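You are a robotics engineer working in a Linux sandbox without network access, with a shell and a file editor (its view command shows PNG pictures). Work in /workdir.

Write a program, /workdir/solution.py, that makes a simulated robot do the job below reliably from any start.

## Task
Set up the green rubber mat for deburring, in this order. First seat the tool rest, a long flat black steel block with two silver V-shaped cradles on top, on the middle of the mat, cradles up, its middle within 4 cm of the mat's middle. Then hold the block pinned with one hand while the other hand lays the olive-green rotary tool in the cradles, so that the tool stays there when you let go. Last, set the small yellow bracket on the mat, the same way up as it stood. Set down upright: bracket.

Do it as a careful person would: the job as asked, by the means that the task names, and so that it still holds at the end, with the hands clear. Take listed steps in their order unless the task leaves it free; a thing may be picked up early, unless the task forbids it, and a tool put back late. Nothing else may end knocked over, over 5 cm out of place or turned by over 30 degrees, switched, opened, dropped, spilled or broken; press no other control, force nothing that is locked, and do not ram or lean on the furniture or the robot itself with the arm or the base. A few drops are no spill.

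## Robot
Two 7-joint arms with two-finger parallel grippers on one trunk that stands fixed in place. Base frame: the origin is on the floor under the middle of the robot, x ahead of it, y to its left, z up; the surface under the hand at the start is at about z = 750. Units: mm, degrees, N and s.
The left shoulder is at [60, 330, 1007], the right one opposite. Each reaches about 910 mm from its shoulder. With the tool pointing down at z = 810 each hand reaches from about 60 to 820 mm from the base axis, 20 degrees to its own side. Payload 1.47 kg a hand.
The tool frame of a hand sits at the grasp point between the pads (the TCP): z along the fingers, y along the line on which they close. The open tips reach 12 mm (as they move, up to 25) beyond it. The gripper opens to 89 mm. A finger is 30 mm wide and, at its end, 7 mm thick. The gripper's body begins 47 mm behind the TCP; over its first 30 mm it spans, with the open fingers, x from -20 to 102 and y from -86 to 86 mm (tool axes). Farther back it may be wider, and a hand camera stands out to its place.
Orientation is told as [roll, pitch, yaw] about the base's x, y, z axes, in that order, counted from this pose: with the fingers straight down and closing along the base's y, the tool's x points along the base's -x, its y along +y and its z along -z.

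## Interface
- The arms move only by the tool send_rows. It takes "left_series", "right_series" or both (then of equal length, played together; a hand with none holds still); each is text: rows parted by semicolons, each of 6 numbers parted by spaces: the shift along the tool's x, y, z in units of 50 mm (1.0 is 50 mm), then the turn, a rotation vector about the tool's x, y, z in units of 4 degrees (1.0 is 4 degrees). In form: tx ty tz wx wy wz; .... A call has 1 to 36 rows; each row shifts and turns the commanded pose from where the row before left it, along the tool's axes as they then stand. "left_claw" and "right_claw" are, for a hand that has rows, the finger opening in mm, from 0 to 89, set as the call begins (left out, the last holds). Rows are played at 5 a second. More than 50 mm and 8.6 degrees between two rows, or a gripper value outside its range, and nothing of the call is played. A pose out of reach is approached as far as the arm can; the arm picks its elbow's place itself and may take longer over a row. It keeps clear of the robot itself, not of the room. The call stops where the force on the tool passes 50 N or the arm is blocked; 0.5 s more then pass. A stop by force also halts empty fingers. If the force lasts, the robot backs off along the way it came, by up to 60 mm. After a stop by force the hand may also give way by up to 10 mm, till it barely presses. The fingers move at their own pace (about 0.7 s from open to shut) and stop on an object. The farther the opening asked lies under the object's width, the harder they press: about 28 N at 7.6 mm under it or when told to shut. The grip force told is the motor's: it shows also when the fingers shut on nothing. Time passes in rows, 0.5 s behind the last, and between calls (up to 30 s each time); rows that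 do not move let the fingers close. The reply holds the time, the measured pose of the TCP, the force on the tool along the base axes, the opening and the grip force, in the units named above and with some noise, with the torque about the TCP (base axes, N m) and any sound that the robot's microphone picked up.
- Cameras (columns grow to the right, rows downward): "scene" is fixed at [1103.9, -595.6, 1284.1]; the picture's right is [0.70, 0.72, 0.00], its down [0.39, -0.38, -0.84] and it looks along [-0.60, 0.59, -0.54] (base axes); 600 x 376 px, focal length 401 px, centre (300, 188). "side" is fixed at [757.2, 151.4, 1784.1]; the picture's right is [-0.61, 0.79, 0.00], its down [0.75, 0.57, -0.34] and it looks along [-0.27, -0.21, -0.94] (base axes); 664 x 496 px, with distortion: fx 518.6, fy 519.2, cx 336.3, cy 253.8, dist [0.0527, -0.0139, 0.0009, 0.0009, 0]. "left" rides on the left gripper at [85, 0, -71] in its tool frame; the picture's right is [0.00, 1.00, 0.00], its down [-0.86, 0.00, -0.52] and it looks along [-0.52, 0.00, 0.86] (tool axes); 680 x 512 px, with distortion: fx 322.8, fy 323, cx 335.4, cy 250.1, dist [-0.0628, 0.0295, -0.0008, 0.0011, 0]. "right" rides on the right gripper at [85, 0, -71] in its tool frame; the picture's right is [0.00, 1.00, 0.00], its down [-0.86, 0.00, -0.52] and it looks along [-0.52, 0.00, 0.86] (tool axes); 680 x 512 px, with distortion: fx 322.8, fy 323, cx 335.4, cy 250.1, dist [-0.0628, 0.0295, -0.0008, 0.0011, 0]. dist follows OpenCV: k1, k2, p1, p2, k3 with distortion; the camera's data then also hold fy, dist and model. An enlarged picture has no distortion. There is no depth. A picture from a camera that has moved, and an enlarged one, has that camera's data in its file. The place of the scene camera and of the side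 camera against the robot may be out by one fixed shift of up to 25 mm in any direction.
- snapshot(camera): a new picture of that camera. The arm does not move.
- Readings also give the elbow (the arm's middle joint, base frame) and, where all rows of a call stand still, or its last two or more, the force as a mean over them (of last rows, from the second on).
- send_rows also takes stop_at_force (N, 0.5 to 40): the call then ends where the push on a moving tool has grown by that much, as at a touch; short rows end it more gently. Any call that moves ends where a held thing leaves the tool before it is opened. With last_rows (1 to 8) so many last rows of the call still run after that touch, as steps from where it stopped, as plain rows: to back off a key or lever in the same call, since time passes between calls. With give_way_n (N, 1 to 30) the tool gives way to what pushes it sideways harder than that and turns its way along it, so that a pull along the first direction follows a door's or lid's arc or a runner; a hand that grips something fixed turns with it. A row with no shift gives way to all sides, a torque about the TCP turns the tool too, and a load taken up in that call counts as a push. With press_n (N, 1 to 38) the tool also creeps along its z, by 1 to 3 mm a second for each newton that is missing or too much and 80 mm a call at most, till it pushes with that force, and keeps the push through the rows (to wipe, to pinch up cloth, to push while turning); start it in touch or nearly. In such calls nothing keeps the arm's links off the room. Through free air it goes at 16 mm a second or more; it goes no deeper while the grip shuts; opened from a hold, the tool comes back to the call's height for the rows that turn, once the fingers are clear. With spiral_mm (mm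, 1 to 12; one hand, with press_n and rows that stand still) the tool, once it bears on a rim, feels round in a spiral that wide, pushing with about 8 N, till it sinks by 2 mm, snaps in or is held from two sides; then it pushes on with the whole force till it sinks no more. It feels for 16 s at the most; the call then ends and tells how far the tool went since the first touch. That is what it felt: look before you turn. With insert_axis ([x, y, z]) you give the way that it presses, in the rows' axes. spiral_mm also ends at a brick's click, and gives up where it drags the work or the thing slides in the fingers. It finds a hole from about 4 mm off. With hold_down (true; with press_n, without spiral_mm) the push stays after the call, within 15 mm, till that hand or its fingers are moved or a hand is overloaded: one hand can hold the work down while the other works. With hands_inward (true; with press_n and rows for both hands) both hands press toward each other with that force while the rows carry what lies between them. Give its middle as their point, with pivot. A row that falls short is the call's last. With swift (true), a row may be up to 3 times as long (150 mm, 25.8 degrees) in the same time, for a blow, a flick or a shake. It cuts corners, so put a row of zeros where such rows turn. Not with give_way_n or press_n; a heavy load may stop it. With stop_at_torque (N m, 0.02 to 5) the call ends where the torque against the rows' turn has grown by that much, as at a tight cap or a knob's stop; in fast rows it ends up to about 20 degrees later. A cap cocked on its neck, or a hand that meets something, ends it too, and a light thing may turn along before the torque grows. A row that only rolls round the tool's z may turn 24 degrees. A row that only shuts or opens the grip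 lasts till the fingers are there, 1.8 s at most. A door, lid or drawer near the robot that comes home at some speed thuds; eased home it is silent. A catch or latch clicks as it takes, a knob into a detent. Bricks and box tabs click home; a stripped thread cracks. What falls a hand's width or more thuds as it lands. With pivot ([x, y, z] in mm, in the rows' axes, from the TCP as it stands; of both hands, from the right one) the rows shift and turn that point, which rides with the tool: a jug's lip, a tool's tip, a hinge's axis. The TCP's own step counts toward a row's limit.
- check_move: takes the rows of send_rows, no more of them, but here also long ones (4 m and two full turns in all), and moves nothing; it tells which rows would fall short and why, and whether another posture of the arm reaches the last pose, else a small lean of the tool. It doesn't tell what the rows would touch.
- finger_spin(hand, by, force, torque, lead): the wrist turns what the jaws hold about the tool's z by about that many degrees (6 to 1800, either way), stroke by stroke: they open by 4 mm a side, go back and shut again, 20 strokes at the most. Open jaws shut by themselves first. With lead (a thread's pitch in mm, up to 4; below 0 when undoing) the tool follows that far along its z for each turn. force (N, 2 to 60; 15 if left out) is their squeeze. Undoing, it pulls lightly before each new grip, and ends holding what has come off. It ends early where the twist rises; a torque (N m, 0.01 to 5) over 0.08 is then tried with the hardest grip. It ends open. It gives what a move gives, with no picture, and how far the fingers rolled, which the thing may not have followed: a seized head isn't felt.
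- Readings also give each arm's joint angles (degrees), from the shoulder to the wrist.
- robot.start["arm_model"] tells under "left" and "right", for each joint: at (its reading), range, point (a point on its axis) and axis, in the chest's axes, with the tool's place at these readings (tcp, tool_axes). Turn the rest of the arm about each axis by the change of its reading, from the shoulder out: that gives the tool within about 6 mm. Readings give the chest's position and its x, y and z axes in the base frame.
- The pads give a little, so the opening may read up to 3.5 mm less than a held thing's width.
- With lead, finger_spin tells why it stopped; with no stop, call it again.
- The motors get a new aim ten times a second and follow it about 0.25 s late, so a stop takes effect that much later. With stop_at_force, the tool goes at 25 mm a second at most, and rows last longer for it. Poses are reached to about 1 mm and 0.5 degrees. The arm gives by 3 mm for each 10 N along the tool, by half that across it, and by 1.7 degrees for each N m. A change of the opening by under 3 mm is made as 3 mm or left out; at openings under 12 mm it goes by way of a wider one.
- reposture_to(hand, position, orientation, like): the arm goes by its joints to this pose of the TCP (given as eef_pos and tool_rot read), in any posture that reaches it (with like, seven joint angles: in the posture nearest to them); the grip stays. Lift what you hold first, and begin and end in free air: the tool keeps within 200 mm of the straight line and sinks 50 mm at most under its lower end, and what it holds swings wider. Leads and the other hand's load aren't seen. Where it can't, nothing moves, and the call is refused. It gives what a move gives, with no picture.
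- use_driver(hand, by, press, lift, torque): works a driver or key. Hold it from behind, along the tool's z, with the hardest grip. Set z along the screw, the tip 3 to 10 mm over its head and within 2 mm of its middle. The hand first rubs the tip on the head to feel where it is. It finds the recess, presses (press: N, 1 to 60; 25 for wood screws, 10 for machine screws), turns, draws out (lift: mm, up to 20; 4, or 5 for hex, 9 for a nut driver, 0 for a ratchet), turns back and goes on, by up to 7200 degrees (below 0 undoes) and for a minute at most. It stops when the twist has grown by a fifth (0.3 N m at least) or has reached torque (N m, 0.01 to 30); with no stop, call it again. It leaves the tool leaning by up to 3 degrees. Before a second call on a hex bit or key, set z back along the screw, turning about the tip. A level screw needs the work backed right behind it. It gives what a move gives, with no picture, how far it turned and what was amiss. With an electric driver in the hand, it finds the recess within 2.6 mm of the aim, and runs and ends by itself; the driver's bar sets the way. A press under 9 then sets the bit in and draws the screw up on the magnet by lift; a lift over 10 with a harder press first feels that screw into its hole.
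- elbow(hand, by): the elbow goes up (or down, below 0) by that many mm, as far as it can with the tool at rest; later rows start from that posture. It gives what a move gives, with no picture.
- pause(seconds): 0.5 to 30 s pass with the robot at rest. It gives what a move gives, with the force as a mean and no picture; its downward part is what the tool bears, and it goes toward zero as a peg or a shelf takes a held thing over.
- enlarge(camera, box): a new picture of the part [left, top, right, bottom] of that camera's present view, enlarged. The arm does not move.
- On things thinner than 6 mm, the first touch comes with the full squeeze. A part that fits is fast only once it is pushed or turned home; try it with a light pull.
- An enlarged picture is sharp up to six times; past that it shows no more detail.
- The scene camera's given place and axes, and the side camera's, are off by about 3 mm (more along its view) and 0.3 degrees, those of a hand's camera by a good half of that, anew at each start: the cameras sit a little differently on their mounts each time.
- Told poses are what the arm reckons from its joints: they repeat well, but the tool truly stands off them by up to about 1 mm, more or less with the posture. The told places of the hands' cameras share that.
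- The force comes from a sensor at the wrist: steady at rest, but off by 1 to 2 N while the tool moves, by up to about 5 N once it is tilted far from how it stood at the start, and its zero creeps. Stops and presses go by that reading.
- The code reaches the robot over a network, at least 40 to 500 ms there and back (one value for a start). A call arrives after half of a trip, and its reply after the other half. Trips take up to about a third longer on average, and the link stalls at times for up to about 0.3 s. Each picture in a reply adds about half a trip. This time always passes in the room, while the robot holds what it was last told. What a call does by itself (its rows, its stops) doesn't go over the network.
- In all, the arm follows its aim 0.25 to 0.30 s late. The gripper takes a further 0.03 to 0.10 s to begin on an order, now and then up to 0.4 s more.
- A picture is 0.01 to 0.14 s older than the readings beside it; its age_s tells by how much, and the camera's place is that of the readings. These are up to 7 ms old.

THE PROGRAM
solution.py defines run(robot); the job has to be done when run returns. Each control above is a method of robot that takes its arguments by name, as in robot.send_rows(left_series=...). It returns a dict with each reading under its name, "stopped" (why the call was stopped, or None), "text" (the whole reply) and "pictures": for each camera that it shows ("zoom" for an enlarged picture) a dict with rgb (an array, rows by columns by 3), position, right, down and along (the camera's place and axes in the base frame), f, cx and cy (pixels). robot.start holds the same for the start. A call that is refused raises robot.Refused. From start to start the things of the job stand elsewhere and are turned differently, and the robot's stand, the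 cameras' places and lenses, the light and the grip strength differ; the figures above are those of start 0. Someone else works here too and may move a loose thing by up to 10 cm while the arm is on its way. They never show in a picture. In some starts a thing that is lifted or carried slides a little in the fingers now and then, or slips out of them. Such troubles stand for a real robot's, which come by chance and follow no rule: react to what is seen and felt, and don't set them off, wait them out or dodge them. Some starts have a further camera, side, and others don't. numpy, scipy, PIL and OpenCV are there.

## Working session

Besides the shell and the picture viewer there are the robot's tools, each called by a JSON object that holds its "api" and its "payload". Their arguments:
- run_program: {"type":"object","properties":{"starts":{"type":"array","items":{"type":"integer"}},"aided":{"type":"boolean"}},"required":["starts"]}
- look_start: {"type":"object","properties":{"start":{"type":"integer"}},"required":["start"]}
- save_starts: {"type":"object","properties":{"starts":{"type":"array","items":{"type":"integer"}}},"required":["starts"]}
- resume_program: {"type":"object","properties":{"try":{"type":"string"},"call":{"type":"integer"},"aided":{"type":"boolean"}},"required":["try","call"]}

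Start 0 reads:
t: 0.0
left_eef_pos: [438.9, 146.7, 1015.9]
left_tool_rot: [0.0, 0.1, 0.0]
left_wrist_force: [0.0, 0.0, 0.0]
left_wrist_torque: [0.0, 0.0, 0.0]
left_grip_width: 88.8
left_gripper_force: 0.0
left_joint angles: [40.0, -11.1, -13.1, 120.4, -2.7, 70.5, -152.0]
left_elbow: [62.9, 342.8, 1304.1]
right_eef_pos: [467.8, -195.0, 984.3]
right_tool_rot: [0.0, 0.0, -0.1]
right_wrist_force: [0.0, 0.0, 0.0]
right_wrist_torque: [0.0, 0.0, 0.0]
right_grip_width: 88.8
right_gripper_force: 0.0
right_joint angles: [104.4, -37.8, -70.7, 120.7, -36.5, 76.8, -132.1]
right_elbow: [149.1, -478.0, 1249.0]
chest position: [-0.0, 0.0, 1007.0]
chest axes: [[1.0, -0.0002, 0.0], [0.0002, 1.0, 0.0], [0.0, 0.0, 1.0]]
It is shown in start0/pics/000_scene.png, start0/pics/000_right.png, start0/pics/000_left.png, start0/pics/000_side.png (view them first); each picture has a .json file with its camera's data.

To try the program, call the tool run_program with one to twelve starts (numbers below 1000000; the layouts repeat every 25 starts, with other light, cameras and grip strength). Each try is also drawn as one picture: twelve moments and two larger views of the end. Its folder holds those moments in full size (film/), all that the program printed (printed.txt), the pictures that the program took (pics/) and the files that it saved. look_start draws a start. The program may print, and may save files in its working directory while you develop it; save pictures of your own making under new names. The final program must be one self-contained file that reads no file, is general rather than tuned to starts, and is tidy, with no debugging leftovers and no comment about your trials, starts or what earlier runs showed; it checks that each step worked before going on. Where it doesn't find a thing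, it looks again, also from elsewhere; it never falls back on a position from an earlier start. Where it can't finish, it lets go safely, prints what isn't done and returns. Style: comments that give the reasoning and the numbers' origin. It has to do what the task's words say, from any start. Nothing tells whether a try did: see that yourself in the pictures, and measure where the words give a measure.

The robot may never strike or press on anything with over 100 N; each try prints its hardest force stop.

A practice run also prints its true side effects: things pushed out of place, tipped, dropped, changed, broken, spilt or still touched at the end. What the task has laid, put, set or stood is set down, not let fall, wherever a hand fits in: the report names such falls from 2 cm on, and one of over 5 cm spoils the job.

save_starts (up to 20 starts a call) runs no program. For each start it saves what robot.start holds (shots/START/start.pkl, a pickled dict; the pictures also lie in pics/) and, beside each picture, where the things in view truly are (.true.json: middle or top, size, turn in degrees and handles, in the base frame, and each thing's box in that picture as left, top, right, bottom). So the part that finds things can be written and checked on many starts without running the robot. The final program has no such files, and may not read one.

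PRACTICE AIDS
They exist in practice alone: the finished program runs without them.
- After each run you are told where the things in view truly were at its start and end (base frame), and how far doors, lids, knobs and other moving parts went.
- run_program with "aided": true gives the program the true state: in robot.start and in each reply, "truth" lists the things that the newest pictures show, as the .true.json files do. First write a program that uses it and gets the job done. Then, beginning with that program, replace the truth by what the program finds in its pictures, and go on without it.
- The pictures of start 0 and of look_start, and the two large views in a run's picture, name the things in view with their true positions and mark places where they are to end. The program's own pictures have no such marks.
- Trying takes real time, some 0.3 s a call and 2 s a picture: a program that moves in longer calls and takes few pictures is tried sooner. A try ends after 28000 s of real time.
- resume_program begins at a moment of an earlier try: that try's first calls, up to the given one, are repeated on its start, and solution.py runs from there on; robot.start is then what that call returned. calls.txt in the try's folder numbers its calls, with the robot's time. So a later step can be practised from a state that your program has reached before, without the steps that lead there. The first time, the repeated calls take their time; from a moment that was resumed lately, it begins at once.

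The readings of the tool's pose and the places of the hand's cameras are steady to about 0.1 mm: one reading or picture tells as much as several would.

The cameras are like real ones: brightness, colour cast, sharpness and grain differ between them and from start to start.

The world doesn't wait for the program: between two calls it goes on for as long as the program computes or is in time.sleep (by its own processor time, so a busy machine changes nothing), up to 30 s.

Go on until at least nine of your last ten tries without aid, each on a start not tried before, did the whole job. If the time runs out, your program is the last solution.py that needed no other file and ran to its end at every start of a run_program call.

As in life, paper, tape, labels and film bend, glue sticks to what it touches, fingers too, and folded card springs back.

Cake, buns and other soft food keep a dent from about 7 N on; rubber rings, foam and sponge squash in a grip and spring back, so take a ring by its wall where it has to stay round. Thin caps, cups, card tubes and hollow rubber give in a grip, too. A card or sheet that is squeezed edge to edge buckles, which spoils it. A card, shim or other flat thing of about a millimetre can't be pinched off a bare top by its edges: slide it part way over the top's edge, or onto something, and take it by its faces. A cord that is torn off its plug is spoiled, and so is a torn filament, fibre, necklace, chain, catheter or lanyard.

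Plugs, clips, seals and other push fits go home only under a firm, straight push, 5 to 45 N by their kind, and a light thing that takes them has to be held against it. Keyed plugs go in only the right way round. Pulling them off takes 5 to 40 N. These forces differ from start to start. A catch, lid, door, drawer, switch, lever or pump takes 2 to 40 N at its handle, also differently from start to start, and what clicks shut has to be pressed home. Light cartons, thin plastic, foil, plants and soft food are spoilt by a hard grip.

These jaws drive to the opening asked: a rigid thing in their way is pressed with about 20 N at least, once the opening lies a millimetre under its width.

```bash
cd /workdir; ls -laR . | head -50; cat start0/pics/*.json; nproc; free -g; python3 -c "import cv2, scipy, numpy; print(cv2.__version__, scipy.__version__, numpy.__version__)"; pip list 2>/dev/null
```

```text
.:
total 16
drwxr-xr-x  4 agent agent 4096 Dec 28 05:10 .
drwxr-xr-x 22 root  root  4096 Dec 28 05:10 ..
drwxr-xr-x  2 agent agent 4096 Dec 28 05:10 pics
drwxr-xr-x  3 agent agent 4096 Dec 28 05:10 start0

./pics:
total 8
drwxr-xr-x 2 agent agent 4096 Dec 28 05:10 .
drwxr-xr-x 4 agent agent 4096 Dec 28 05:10 ..

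./start0:
total 12
drwxr-xr-x 3 agent agent 4096 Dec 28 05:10 .
drwxr-xr-x 4 agent agent 4096 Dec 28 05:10 ..
drwxr-xr-x 2 agent agent 4096 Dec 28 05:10 pics

./start0/pics:
total 1884
drwxr-xr-x 2 agent agent   4096 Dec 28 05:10 .
drwxr-xr-x 3 agent agent   4096 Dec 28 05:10 ..
-rw-r--r-- 1 agent agent    272 Jan  1  1970 000_left.json
-rw-r--r-- 1 agent agent 513235 Jan  1  1970 000_left.png
-rw-r--r-- 1 agent agent    275 Jan  1  1970 000_right.json
-rw-r--r-- 1 agent agent 461597 Jan  1  1970 000_right.png
-rw-r--r-- 1 agent agent    195 Jan  1  1970 000_scene.json
-rw-r--r-- 1 agent agent 406876 Jan  1  1970 000_scene.png
-rw-r--r-- 1 agent agent    274 Jan  1  1970 000_side.json
-rw-r--r-- 1 agent agent 513235 Jan  1  1970 000_side.png
{"position": [353.3, 147.7, 1087.2], "right": [0.0008, 1.0, 0.0011], "down": [0.8569, -0.0012, 0.5154], "along": [0.5154, 0.0005, -0.8569], "f": 322.8, "cx": 335.4, "cy": 250.1, "fy": 323.0, "dist": [-0.0628, 0.0295, -0.0008, 0.0011, 0], "model": "radial", "age_s": 0.089}{"position": [382.6, -195.8, 1054.8], "right": [0.0015, 1.0, -0.0001], "down": [0.8563, -0.0013, 0.5165], "along": [0.5165, -0.0009, -0.8563], "f": 322.8, "cx": 335.4, "cy": 250.1, "fy": 323.0, "dist": [-0.0628, 0.0295, -0.0008, 0.0011, 0], "model": "radial", "age_s": 0.086}{"position": [1103.9, -595.6, 1284.1], "right": [0.6977, 0.7164, 0.0], "down": [0.39, -0.3799, -0.8388], "along": [-0.6009, 0.5852, -0.5444], "f": 400.6, "cx": 300.0, "cy": 188.0, "age_s": 0.098}{"position": [757.2, 151.4, 1784.1], "right": [-0.6082, 0.7938, 0.0], "down": [0.7453, 0.5711, -0.3442], "along": [-0.2732, -0.2093, -0.9389], "f": 518.6, "cx": 336.3, "cy": 253.8, "fy": 519.2, "dist": [0.0527, -0.0139, 0.0009, 0.0009, 0], "model": "radial", "age_s": 0.094}2
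               total        used        free      shared  buff/cache   available
Mem:               3           0           3           0           0           3
Swap:              0           0           0
4.12.0 1.16.1 2.3.5
```

View /workdir/start0/pics/000_scene.png

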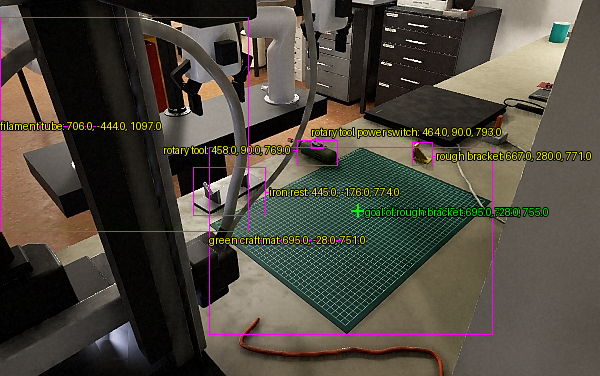

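View /workdir/start0/pics/000_right.png

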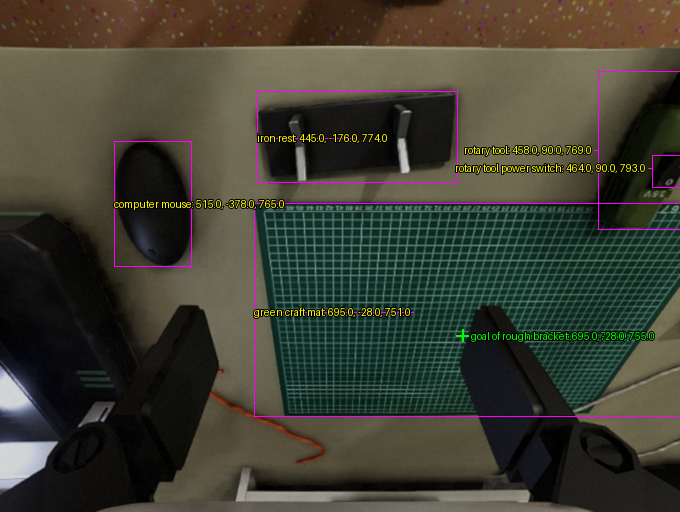

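View /workdir/start0/pics/000_left.png

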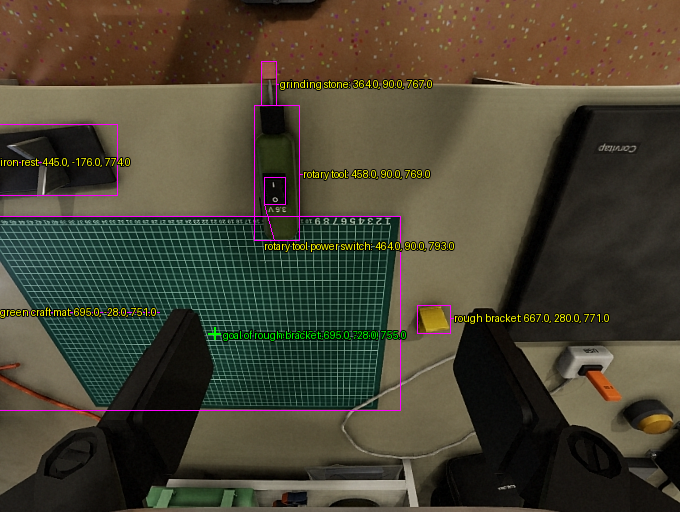

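View /workdir/start0/pics/000_side.png

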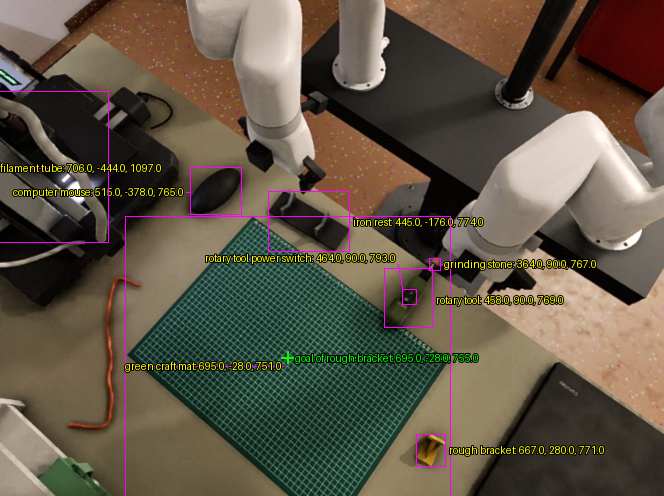

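{"api": "save_starts", "payload": {"starts": [0,1,2,3,4,5,6,7,8,9,10,11,12,13,14,15,16,17,18,19]}}

```text
shots/0: start.pkl, pics/000_scene.true.json, pics/000_right.true.json, pics/000_left.true.json, pics/000_side.true.json
shots/1: start.pkl, pics/000_scene.true.json, pics/000_right.true.json, pics/000_left.true.json, pics/000_side.true.json
shots/2: start.pkl, pics/000_scene.true.json, pics/000_right.true.json, pics/000_left.true.json, pics/000_side.true.json
shots/3: start.pkl, pics/000_scene.true.json, pics/000_right.true.json, pics/000_left.true.json, pics/000_side.true.json
shots/4: start.pkl, pics/000_scene.true.json, pics/000_right.true.json, pics/000_left.true.json, pics/000_side.true.json
shots/5: start.pkl, pics/000_scene.true.json, pics/000_right.true.json, pics/000_left.true.json, pics/000_side.true.json
shots/6: start.pkl, pics/000_scene.true.json, pics/000_right.true.json, pics/000_left.true.json, pics/000_side.true.json
shots/7: start.pkl, pics/000_scene.true.json, pics/000_right.true.json, pics/000_left.true.json, pics/000_side.true.json
shots/8: start.pkl, pics/000_scene.true.json, pics/000_right.true.json, pics/000_left.true.json, pics/000_side.true.json
shots/9: start.pkl, pics/000_scene.true.json, pics/000_right.true.json, pics/000_left.true.json, pics/000_side.true.json
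shots/10: start.pkl, pics/000_scene.true.json, pics/000_right.true.json, pics/000_left.true.json, pics/000_side.true.json
shots/11: start.pkl, pics/000_scene.true.json, pics/000_right.true.json, pics/000_left.true.json, pics/000_side.true.json
shots/12: start.pkl, pics/000_scene.true.json, pics/000_right.true.json, pics/000_left.true.json, pics/000_side.true.json
shots/13: start.pkl, pics/000_scene.true.json, pics/000_right.true.json, pics/000_left.true.json, pics/000_side.true.json
shots/14: start.pkl, pics/000_scene.true.json, pics/000_right.true.json, pics/000_left.true.json, pics/000_side.true.json
shots/15: start.pkl, pics/000_scene.true.json, pics/000_right.true.json, pics/000_left.true.json, pics/000_side.true.json
shots/16: start.pkl, pics/000_scene.true.json, pics/000_right.true.json, pics/000_left.true.json, pics/000_side.true.json
shots/17: start.pkl, pics/000_scene.true.json, pics/000_right.true.json, pics/000_left.true.json, pics/000_side.true.json
shots/18: start.pkl, pics/000_scene.true.json, pics/000_right.true.json, pics/000_left.true.json, pics/000_side.true.json
shots/19: start.pkl, pics/000_scene.true.json, pics/000_right.true.json, pics/000_left.true.json, pics/000_side.true.json
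```

{"api": "save_starts", "payload": {"starts": [20,21,22,23,24,25,26,27,28,29,30,31,32,33,34,35,36,37,38,39]}}

```text
shots/20: start.pkl, pics/000_scene.true.json, pics/000_right.true.json, pics/000_left.true.json, pics/000_side.true.json
shots/21: start.pkl, pics/000_scene.true.json, pics/000_right.true.json, pics/000_left.true.json, pics/000_side.true.json
shots/22: start.pkl, pics/000_scene.true.json, pics/000_right.true.json, pics/000_left.true.json, pics/000_side.true.json
shots/23: start.pkl, pics/000_scene.true.json, pics/000_right.true.json, pics/000_left.true.json, pics/000_side.true.json
shots/24: start.pkl, pics/000_scene.true.json, pics/000_right.true.json, pics/000_left.true.json, pics/000_side.true.json
shots/25: start.pkl, pics/000_scene.true.json, pics/000_right.true.json, pics/000_left.true.json, pics/000_side.true.json
shots/26: start.pkl, pics/000_scene.true.json, pics/000_right.true.json, pics/000_left.true.json, pics/000_side.true.json
shots/27: start.pkl, pics/000_scene.true.json, pics/000_right.true.json, pics/000_left.true.json, pics/000_side.true.json
shots/28: start.pkl, pics/000_scene.true.json, pics/000_right.true.json, pics/000_left.true.json, pics/000_side.true.json
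shots/29: start.pkl, pics/000_scene.true.json, pics/000_right.true.json, pics/000_left.true.json, pics/000_side.true.json
shots/30: start.pkl, pics/000_scene.true.json, pics/000_right.true.json, pics/000_left.true.json, pics/000_side.true.json
shots/31: start.pkl, pics/000_scene.true.json, pics/000_right.true.json, pics/000_left.true.json, pics/000_side.true.json
shots/32: start.pkl, pics/000_scene.true.json, pics/000_right.true.json, pics/000_left.true.json, pics/000_side.true.json
shots/33: start.pkl, pics/000_scene.true.json, pics/000_right.true.json, pics/000_left.true.json, pics/000_side.true.json
shots/34: start.pkl, pics/000_scene.true.json, pics/000_right.true.json, pics/000_left.true.json, pics/000_side.true.json
shots/35: start.pkl, pics/000_scene.true.json, pics/000_right.true.json, pics/000_left.true.json, pics/000_side.true.json
shots/36: start.pkl, pics/000_scene.true.json, pics/000_right.true.json, pics/000_left.true.json, pics/000_side.true.json
shots/37: start.pkl, pics/000_scene.true.json, pics/000_right.true.json, pics/000_left.true.json, pics/000_side.true.json
shots/38: start.pkl, pics/000_scene.true.json, pics/000_right.true.json, pics/000_left.true.json, pics/000_side.true.json
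shots/39: start.pkl, pics/000_scene.true.json, pics/000_right.true.json, pics/000_left.true.json, pics/000_side.true.json
```

```bash
cd /workdir; ls shots/0 shots/0/pics; cat shots/0/pics/000_left.true.json; echo; cat shots/0/pics/000_side.true.json; python3 -c "
import pickle
s=pickle.load(open('shots/0/start.pkl','rb'))
for k,v in s.items():
    if k=='pictures':
        for c,p in v.items(): print(c,{a:(b if a!='rgb' else b.shape) for a,b in p.items()})
    else: print(k,repr(v))
"
```

```text
shots/0:
pics
start.pkl

shots/0/pics:
000_left.json
000_left.png
000_left.true.json
000_right.json
000_right.png
000_right.true.json
000_scene.json
000_scene.png
000_scene.true.json
000_side.json
000_side.png
000_side.true.json
{"time_s": 0.0, "things": [{"name": "iron rest", "centre": [445.0, -176.0, 774.0], "size": [60.0, 170.0, 48.0], "yaw": 5.0, "tilt": 0, "foot_top_z": [750.0, 798.0], "box": [-14, 124, 117, 195]}, {"name": "green craft mat", "centre": [695.0, -28.0, 751.0], "size": [500.0, 370.0, 2.0], "yaw": -90.0, "tilt": 0, "foot_top_z": [750.0, 752.0], "box": [-14, 216, 400, 410]}, {"name": "rotary tool", "centre": [458.0, 90.0, 769.0], "size": [36.0, 133.0, 36.0], "yaw": -90.0, "tilt": 1, "foot_top_z": [750.0, 788.0], "box": [254, 105, 299, 240]}, {"name": "iron rest", "top": [445.0, -176.0, 778.0], "size": [50.0, 220.0], "yaw": 5.0}, {"name": "rough bracket", "centre": [667.0, 280.0, 771.0], "size": [45.0, 30.0, 42.0], "yaw": 9.0, "tilt": 0, "foot_top_z": [750.0, 792.0], "box": [417, 305, 450, 333]}, {"name": "rotary tool power switch", "centre": [464.0, 90.0, 793.0], "handles": [[455.0, 90.0, 795.0]], "moves": "turns", "axis": [0.0, -1.0, 0.0], "pivot": [464.0, 90.0, 791.0], "now": -7.0, "shut_open": [-7.0, 7.0], "box": [264, 177, 285, 204]}, {"name": "grinding stone",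 "centre": [364.0, 90.0, 767.0], "moves": "turns", "axis": [-1.0, 0.0, -0.02], "pivot": [380.0, 90.0, 767.0], "now": 0.0, "shut_open": [0.0, 360.0], "box": [261, 61, 276, 105]}, {"name": "computer mouse", "centre": [515.0, -378.0, 765.0], "size": [66.0, 130.0, 31.0], "yaw": -96.0, "tilt": 0, "foot_top_z": [750.0, 781.0]}, {"name": "filament tube", "centre": [706.0, -444.0, 1097.0], "corners": [[734.0, -336.0, 1024.0], [718.0, -328.0, 1076.0], [689.0, -605.0, 1047.0], [690.0, -605.0, 1029.0]], "top_z": 1190.0}]}
{"time_s": 0.0, "things": [{"name": "iron rest", "centre": [445.0, -176.0, 774.0], "size": [60.0, 170.0, 48.0], "yaw": 5.0, "tilt": 0, "foot_top_z": [750.0, 798.0], "box": [268, 191, 349, 251]}, {"name": "green craft mat", "centre": [695.0, -28.0, 751.0], "size": [500.0, 370.0, 2.0], "yaw": -90.0, "tilt": 0, "foot_top_z": [750.0, 752.0], "box": [125, 216, 450, 511]}, {"name": "rotary tool", "centre": [458.0, 90.0, 769.0], "size": [36.0, 133.0, 36.0], "yaw": -90.0, "tilt": 1, "foot_top_z": [750.0, 788.0], "box": [384, 268, 432, 327]}, {"name": "iron rest", "top": [445.0, -176.0, 778.0], "size": [50.0, 220.0], "yaw": 5.0}, {"name": "rough bracket", "centre": [667.0, 280.0, 771.0], "size": [45.0, 30.0, 42.0], "yaw": 9.0, "tilt": 0, "foot_top_z": [750.0, 792.0], "box": [416, 434, 445, 466]}, {"name": "rotary tool power switch", "centre": [464.0, 90.0, 793.0], "handles": [[455.0, 90.0, 795.0]], "moves": "turns", "axis": [0.0, -1.0, 0.0], "pivot": [464.0, 90.0, 791.0], "now": -7.0, "shut_open": [-7.0, 7.0], "box": [402, 289, 416, 304]}, {"name": "grinding stone", "centre": [364.0, 90.0, 767.0], "moves": "turns", "axis": [-1.0, 0.0, -0.02], "pivot": [380.0, 90.0, 767.0], "now": 0.0, "shut_open": [0.0, 360.0], "box": [429, 258, 440, 270]}, {"name": "computer mouse", "centre":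 [515.0, -378.0, 765.0], "size": [66.0, 130.0, 31.0], "yaw": -96.0, "tilt": 0, "foot_top_z": [750.0, 781.0], "box": [190, 167, 241, 214]}, {"name": "filament tube", "centre": [706.0, -444.0, 1097.0], "corners": [[734.0, -336.0, 1024.0], [718.0, -328.0, 1076.0], [689.0, -605.0, 1047.0], [690.0, -605.0, 1029.0]], "top_z": 1190.0, "box": [-7, 91, 108, 242]}]}stopped None
text 't: 0.0\nleft_eef_pos: [438.9, 146.7, 1015.9]\nleft_tool_rot: [0.0, 0.1, 0.0]\nleft_wrist_force: [0.0, 0.0, 0.0]\nleft_wrist_torque: [0.0, 0.0, 0.0]\nleft_grip_width: 88.8\nleft_gripper_force: 0.0\nleft_joint angles: [40.0, -11.1, -13.1, 120.4, -2.7, 70.5, -152.0]\nleft_elbow: [62.9, 342.8, 1304.1]\nright_eef_pos: [467.8, -195.0, 984.3]\nright_tool_rot: [0.0, 0.0, -0.1]\nright_wrist_force: [0.0, 0.0, 0.0]\nright_wrist_torque: [0.0, 0.0, 0.0]\nright_grip_width: 88.8\nright_gripper_force: 0.0\nright_joint angles: [104.4, -37.8, -70.7, 120.7, -36.5, 76.8, -132.1]\nright_elbow: [149.1, -478.0, 1249.0]\nchest position: [-0.0, 0.0, 1007.0]\nchest axes: [[1.0, -0.0002, 0.0], [0.0002, 1.0, 0.0], [0.0, 0.0, 1.0]]'
t 0.0
left_eef_pos [438.9, 146.7, 1015.9]
left_tool_rot [0.0, 0.1, 0.0]
left_wrist_force [0.0, 0.0, 0.0]
left_wrist_torque [0.0, 0.0, 0.0]
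left_grip_width 88.8
left_gripper_force 0.0
left_joint angles [40.0, -11.1, -13.1, 120.4, -2.7, 70.5, -152.0]
left_elbow [62.9, 342.8, 1304.1]
right_eef_pos [467.8, -195.0, 984.3]
right_tool_rot [0.0, 0.0, -0.1]
right_wrist_force [0.0, 0.0, 0.0]
right_wrist_torque [0.0, 0.0, 0.0]
right_grip_width 88.8
right_gripper_force 0.0
right_joint angles [104.4, -37.8, -70.7, 120.7, -36.5, 76.8, -132.1]
right_elbow [149.1, -478.0, 1249.0]
chest position [-0.0, 0.0, 1007.0]
chest axes [[1.0, -0.0002, 0.0], [0.0002, 1.0, 0.0], [0.0, 0.0, 1.0]]
scene {'position': array([1103.9, -595.6, 1284.1]), 'right': array([0.6977, 0.7164, 0.    ]), 'down': array([ 0.39  , -0.3799, -0.8388]), 'along': array([-0.6009,  0.5852, -0.5444]), 'f': 400.6, 'cx': 300.0, 'cy': 188.0, 'age_s': 0.098, 'rgb': (376, 600, 3)}
right {'position': array([ 382.6, -195.8, 1054.8]), 'right': array([ 1.5e-03,  1.0e+00, -1.0e-04]), 'down': array([ 0.8563, -0.0013,  0.5165]), 'along': array([ 0.5165, -0.0009, -0.8563]), 'f': 322.8, 'cx': 335.4, 'cy': 250.1, 'fy': 323.0, 'dist': array([-0.0628,  0.0295, -0.0008,  0.0011,  0.    ]), 'model': 'radial', 'age_s': 0.086, 'rgb': (512, 680, 3)}
left {'position': array([ 353.3,  147.7, 1087.2]), 'right': array([8.0e-04, 1.0e+00, 1.1e-03]), 'down': array([ 0.8569, -0.0012,  0.5154]), 'along': array([ 5.154e-01,  5.000e-04, -8.569e-01]), 'f': 322.8, 'cx': 335.4, 'cy': 250.1, 'fy': 323.0, 'dist': array([-0.0628,  0.0295, -0.0008,  0.0011,  0.    ]), 'model': 'radial', 'age_s': 0.089, 'rgb': (512, 680, 3)}
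side {'position': array([ 757.2,  151.4, 1784.1]), 'right': array([-0.6082,  0.7938,  0.    ]), 'down': array([ 0.7453,  0.5711, -0.3442]), 'along': array([-0.2732, -0.2093, -0.9389]), 'f': 518.6, 'cx': 336.3, 'cy': 253.8, 'fy': 519.2, 'dist': array([ 0.0527, -0.0139,  0.0009,  0.0009,  0.    ]), 'model': 'radial', 'age_s': 0.094, 'rgb': (496, 664, 3)}
arm_model {'left': {'at': [39.99, -11.15, -13.06, 120.42, -2.67, 70.54, -151.95], 'range': [[-175.0, 175.0], [-116.0, 118.0], [-175.0, 175.0], [-3.0, 181.0], [-175.0, 175.0], [-95.0, 178.0], [-175.0, 175.0]], 'point': [[60.0, 330.0, 0.0], [60.0, 330.0, 0.0], [16.6, 366.4, 287.5], [62.7, 343.2, 297.4], [372.0, 182.4, 255.8], [372.0, 182.4, 255.8], [439.0, 146.7, 158.7]], 'axis': [[0.0, 0.0, -1.0], [0.6427, 0.7661, 0.0], [0.1481, -0.1243, -0.9811], [0.4562, 0.8888, -0.0437], [-0.8317, 0.4434, 0.3343], [0.4705, 0.8824, 0.0003], [0.0009, -0.0008, 1.0]], 'slides': [False, False, False, False, False, False, False], 'tcp': [438.9, 146.8, 8.9], 'tool_axes': [[-1.0, 0.0004, 0.0009], [0.0004, 1.0, 0.0008], [-0.0009, 0.0008, -1.0]]}, 'right': {'at': [104.43, -37.8, -70.74, 120.67, -36.5, 76.76, -132.05], 'range': [[-175.0, 175.0], [-116.0, 118.0], [-175.0, 175.0], [-3.0, 181.0], [-175.0, 175.0], [-95.0, 178.0], [-175.0, 175.0]], 'point': [[60.0, -330.0, 0.0], [60.0, -330.0, 0.0], [104.7, -503.9, 231.5], [149.3, -478.3, 242.1], [416.6, -251.3, 224.3], [416.6, -251.3, 224.3], [467.6, -194.9, 127.3]], 'axis': [[0.0, 0.0, 1.0], [-0.9685, -0.2492, 0.0], [0.1527, -0.5936, 0.7901], [-0.5053, 0.6402, 0.5786], [0.6526, 0.7222, -0.2291], [-0.742, 0.6704, -0.0004], [0.0003, -0.0003, -1.0]], 'slides': [False, False, False, False, False, False, False], 'tcp': [467.6, -194.9, -22.5], 'tool_axes': [[-1.0, 0.0008, -0.0003], [0.0008, 1.0, -0.0003], [0.0003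, -0.0003, -1.0]]}}
```

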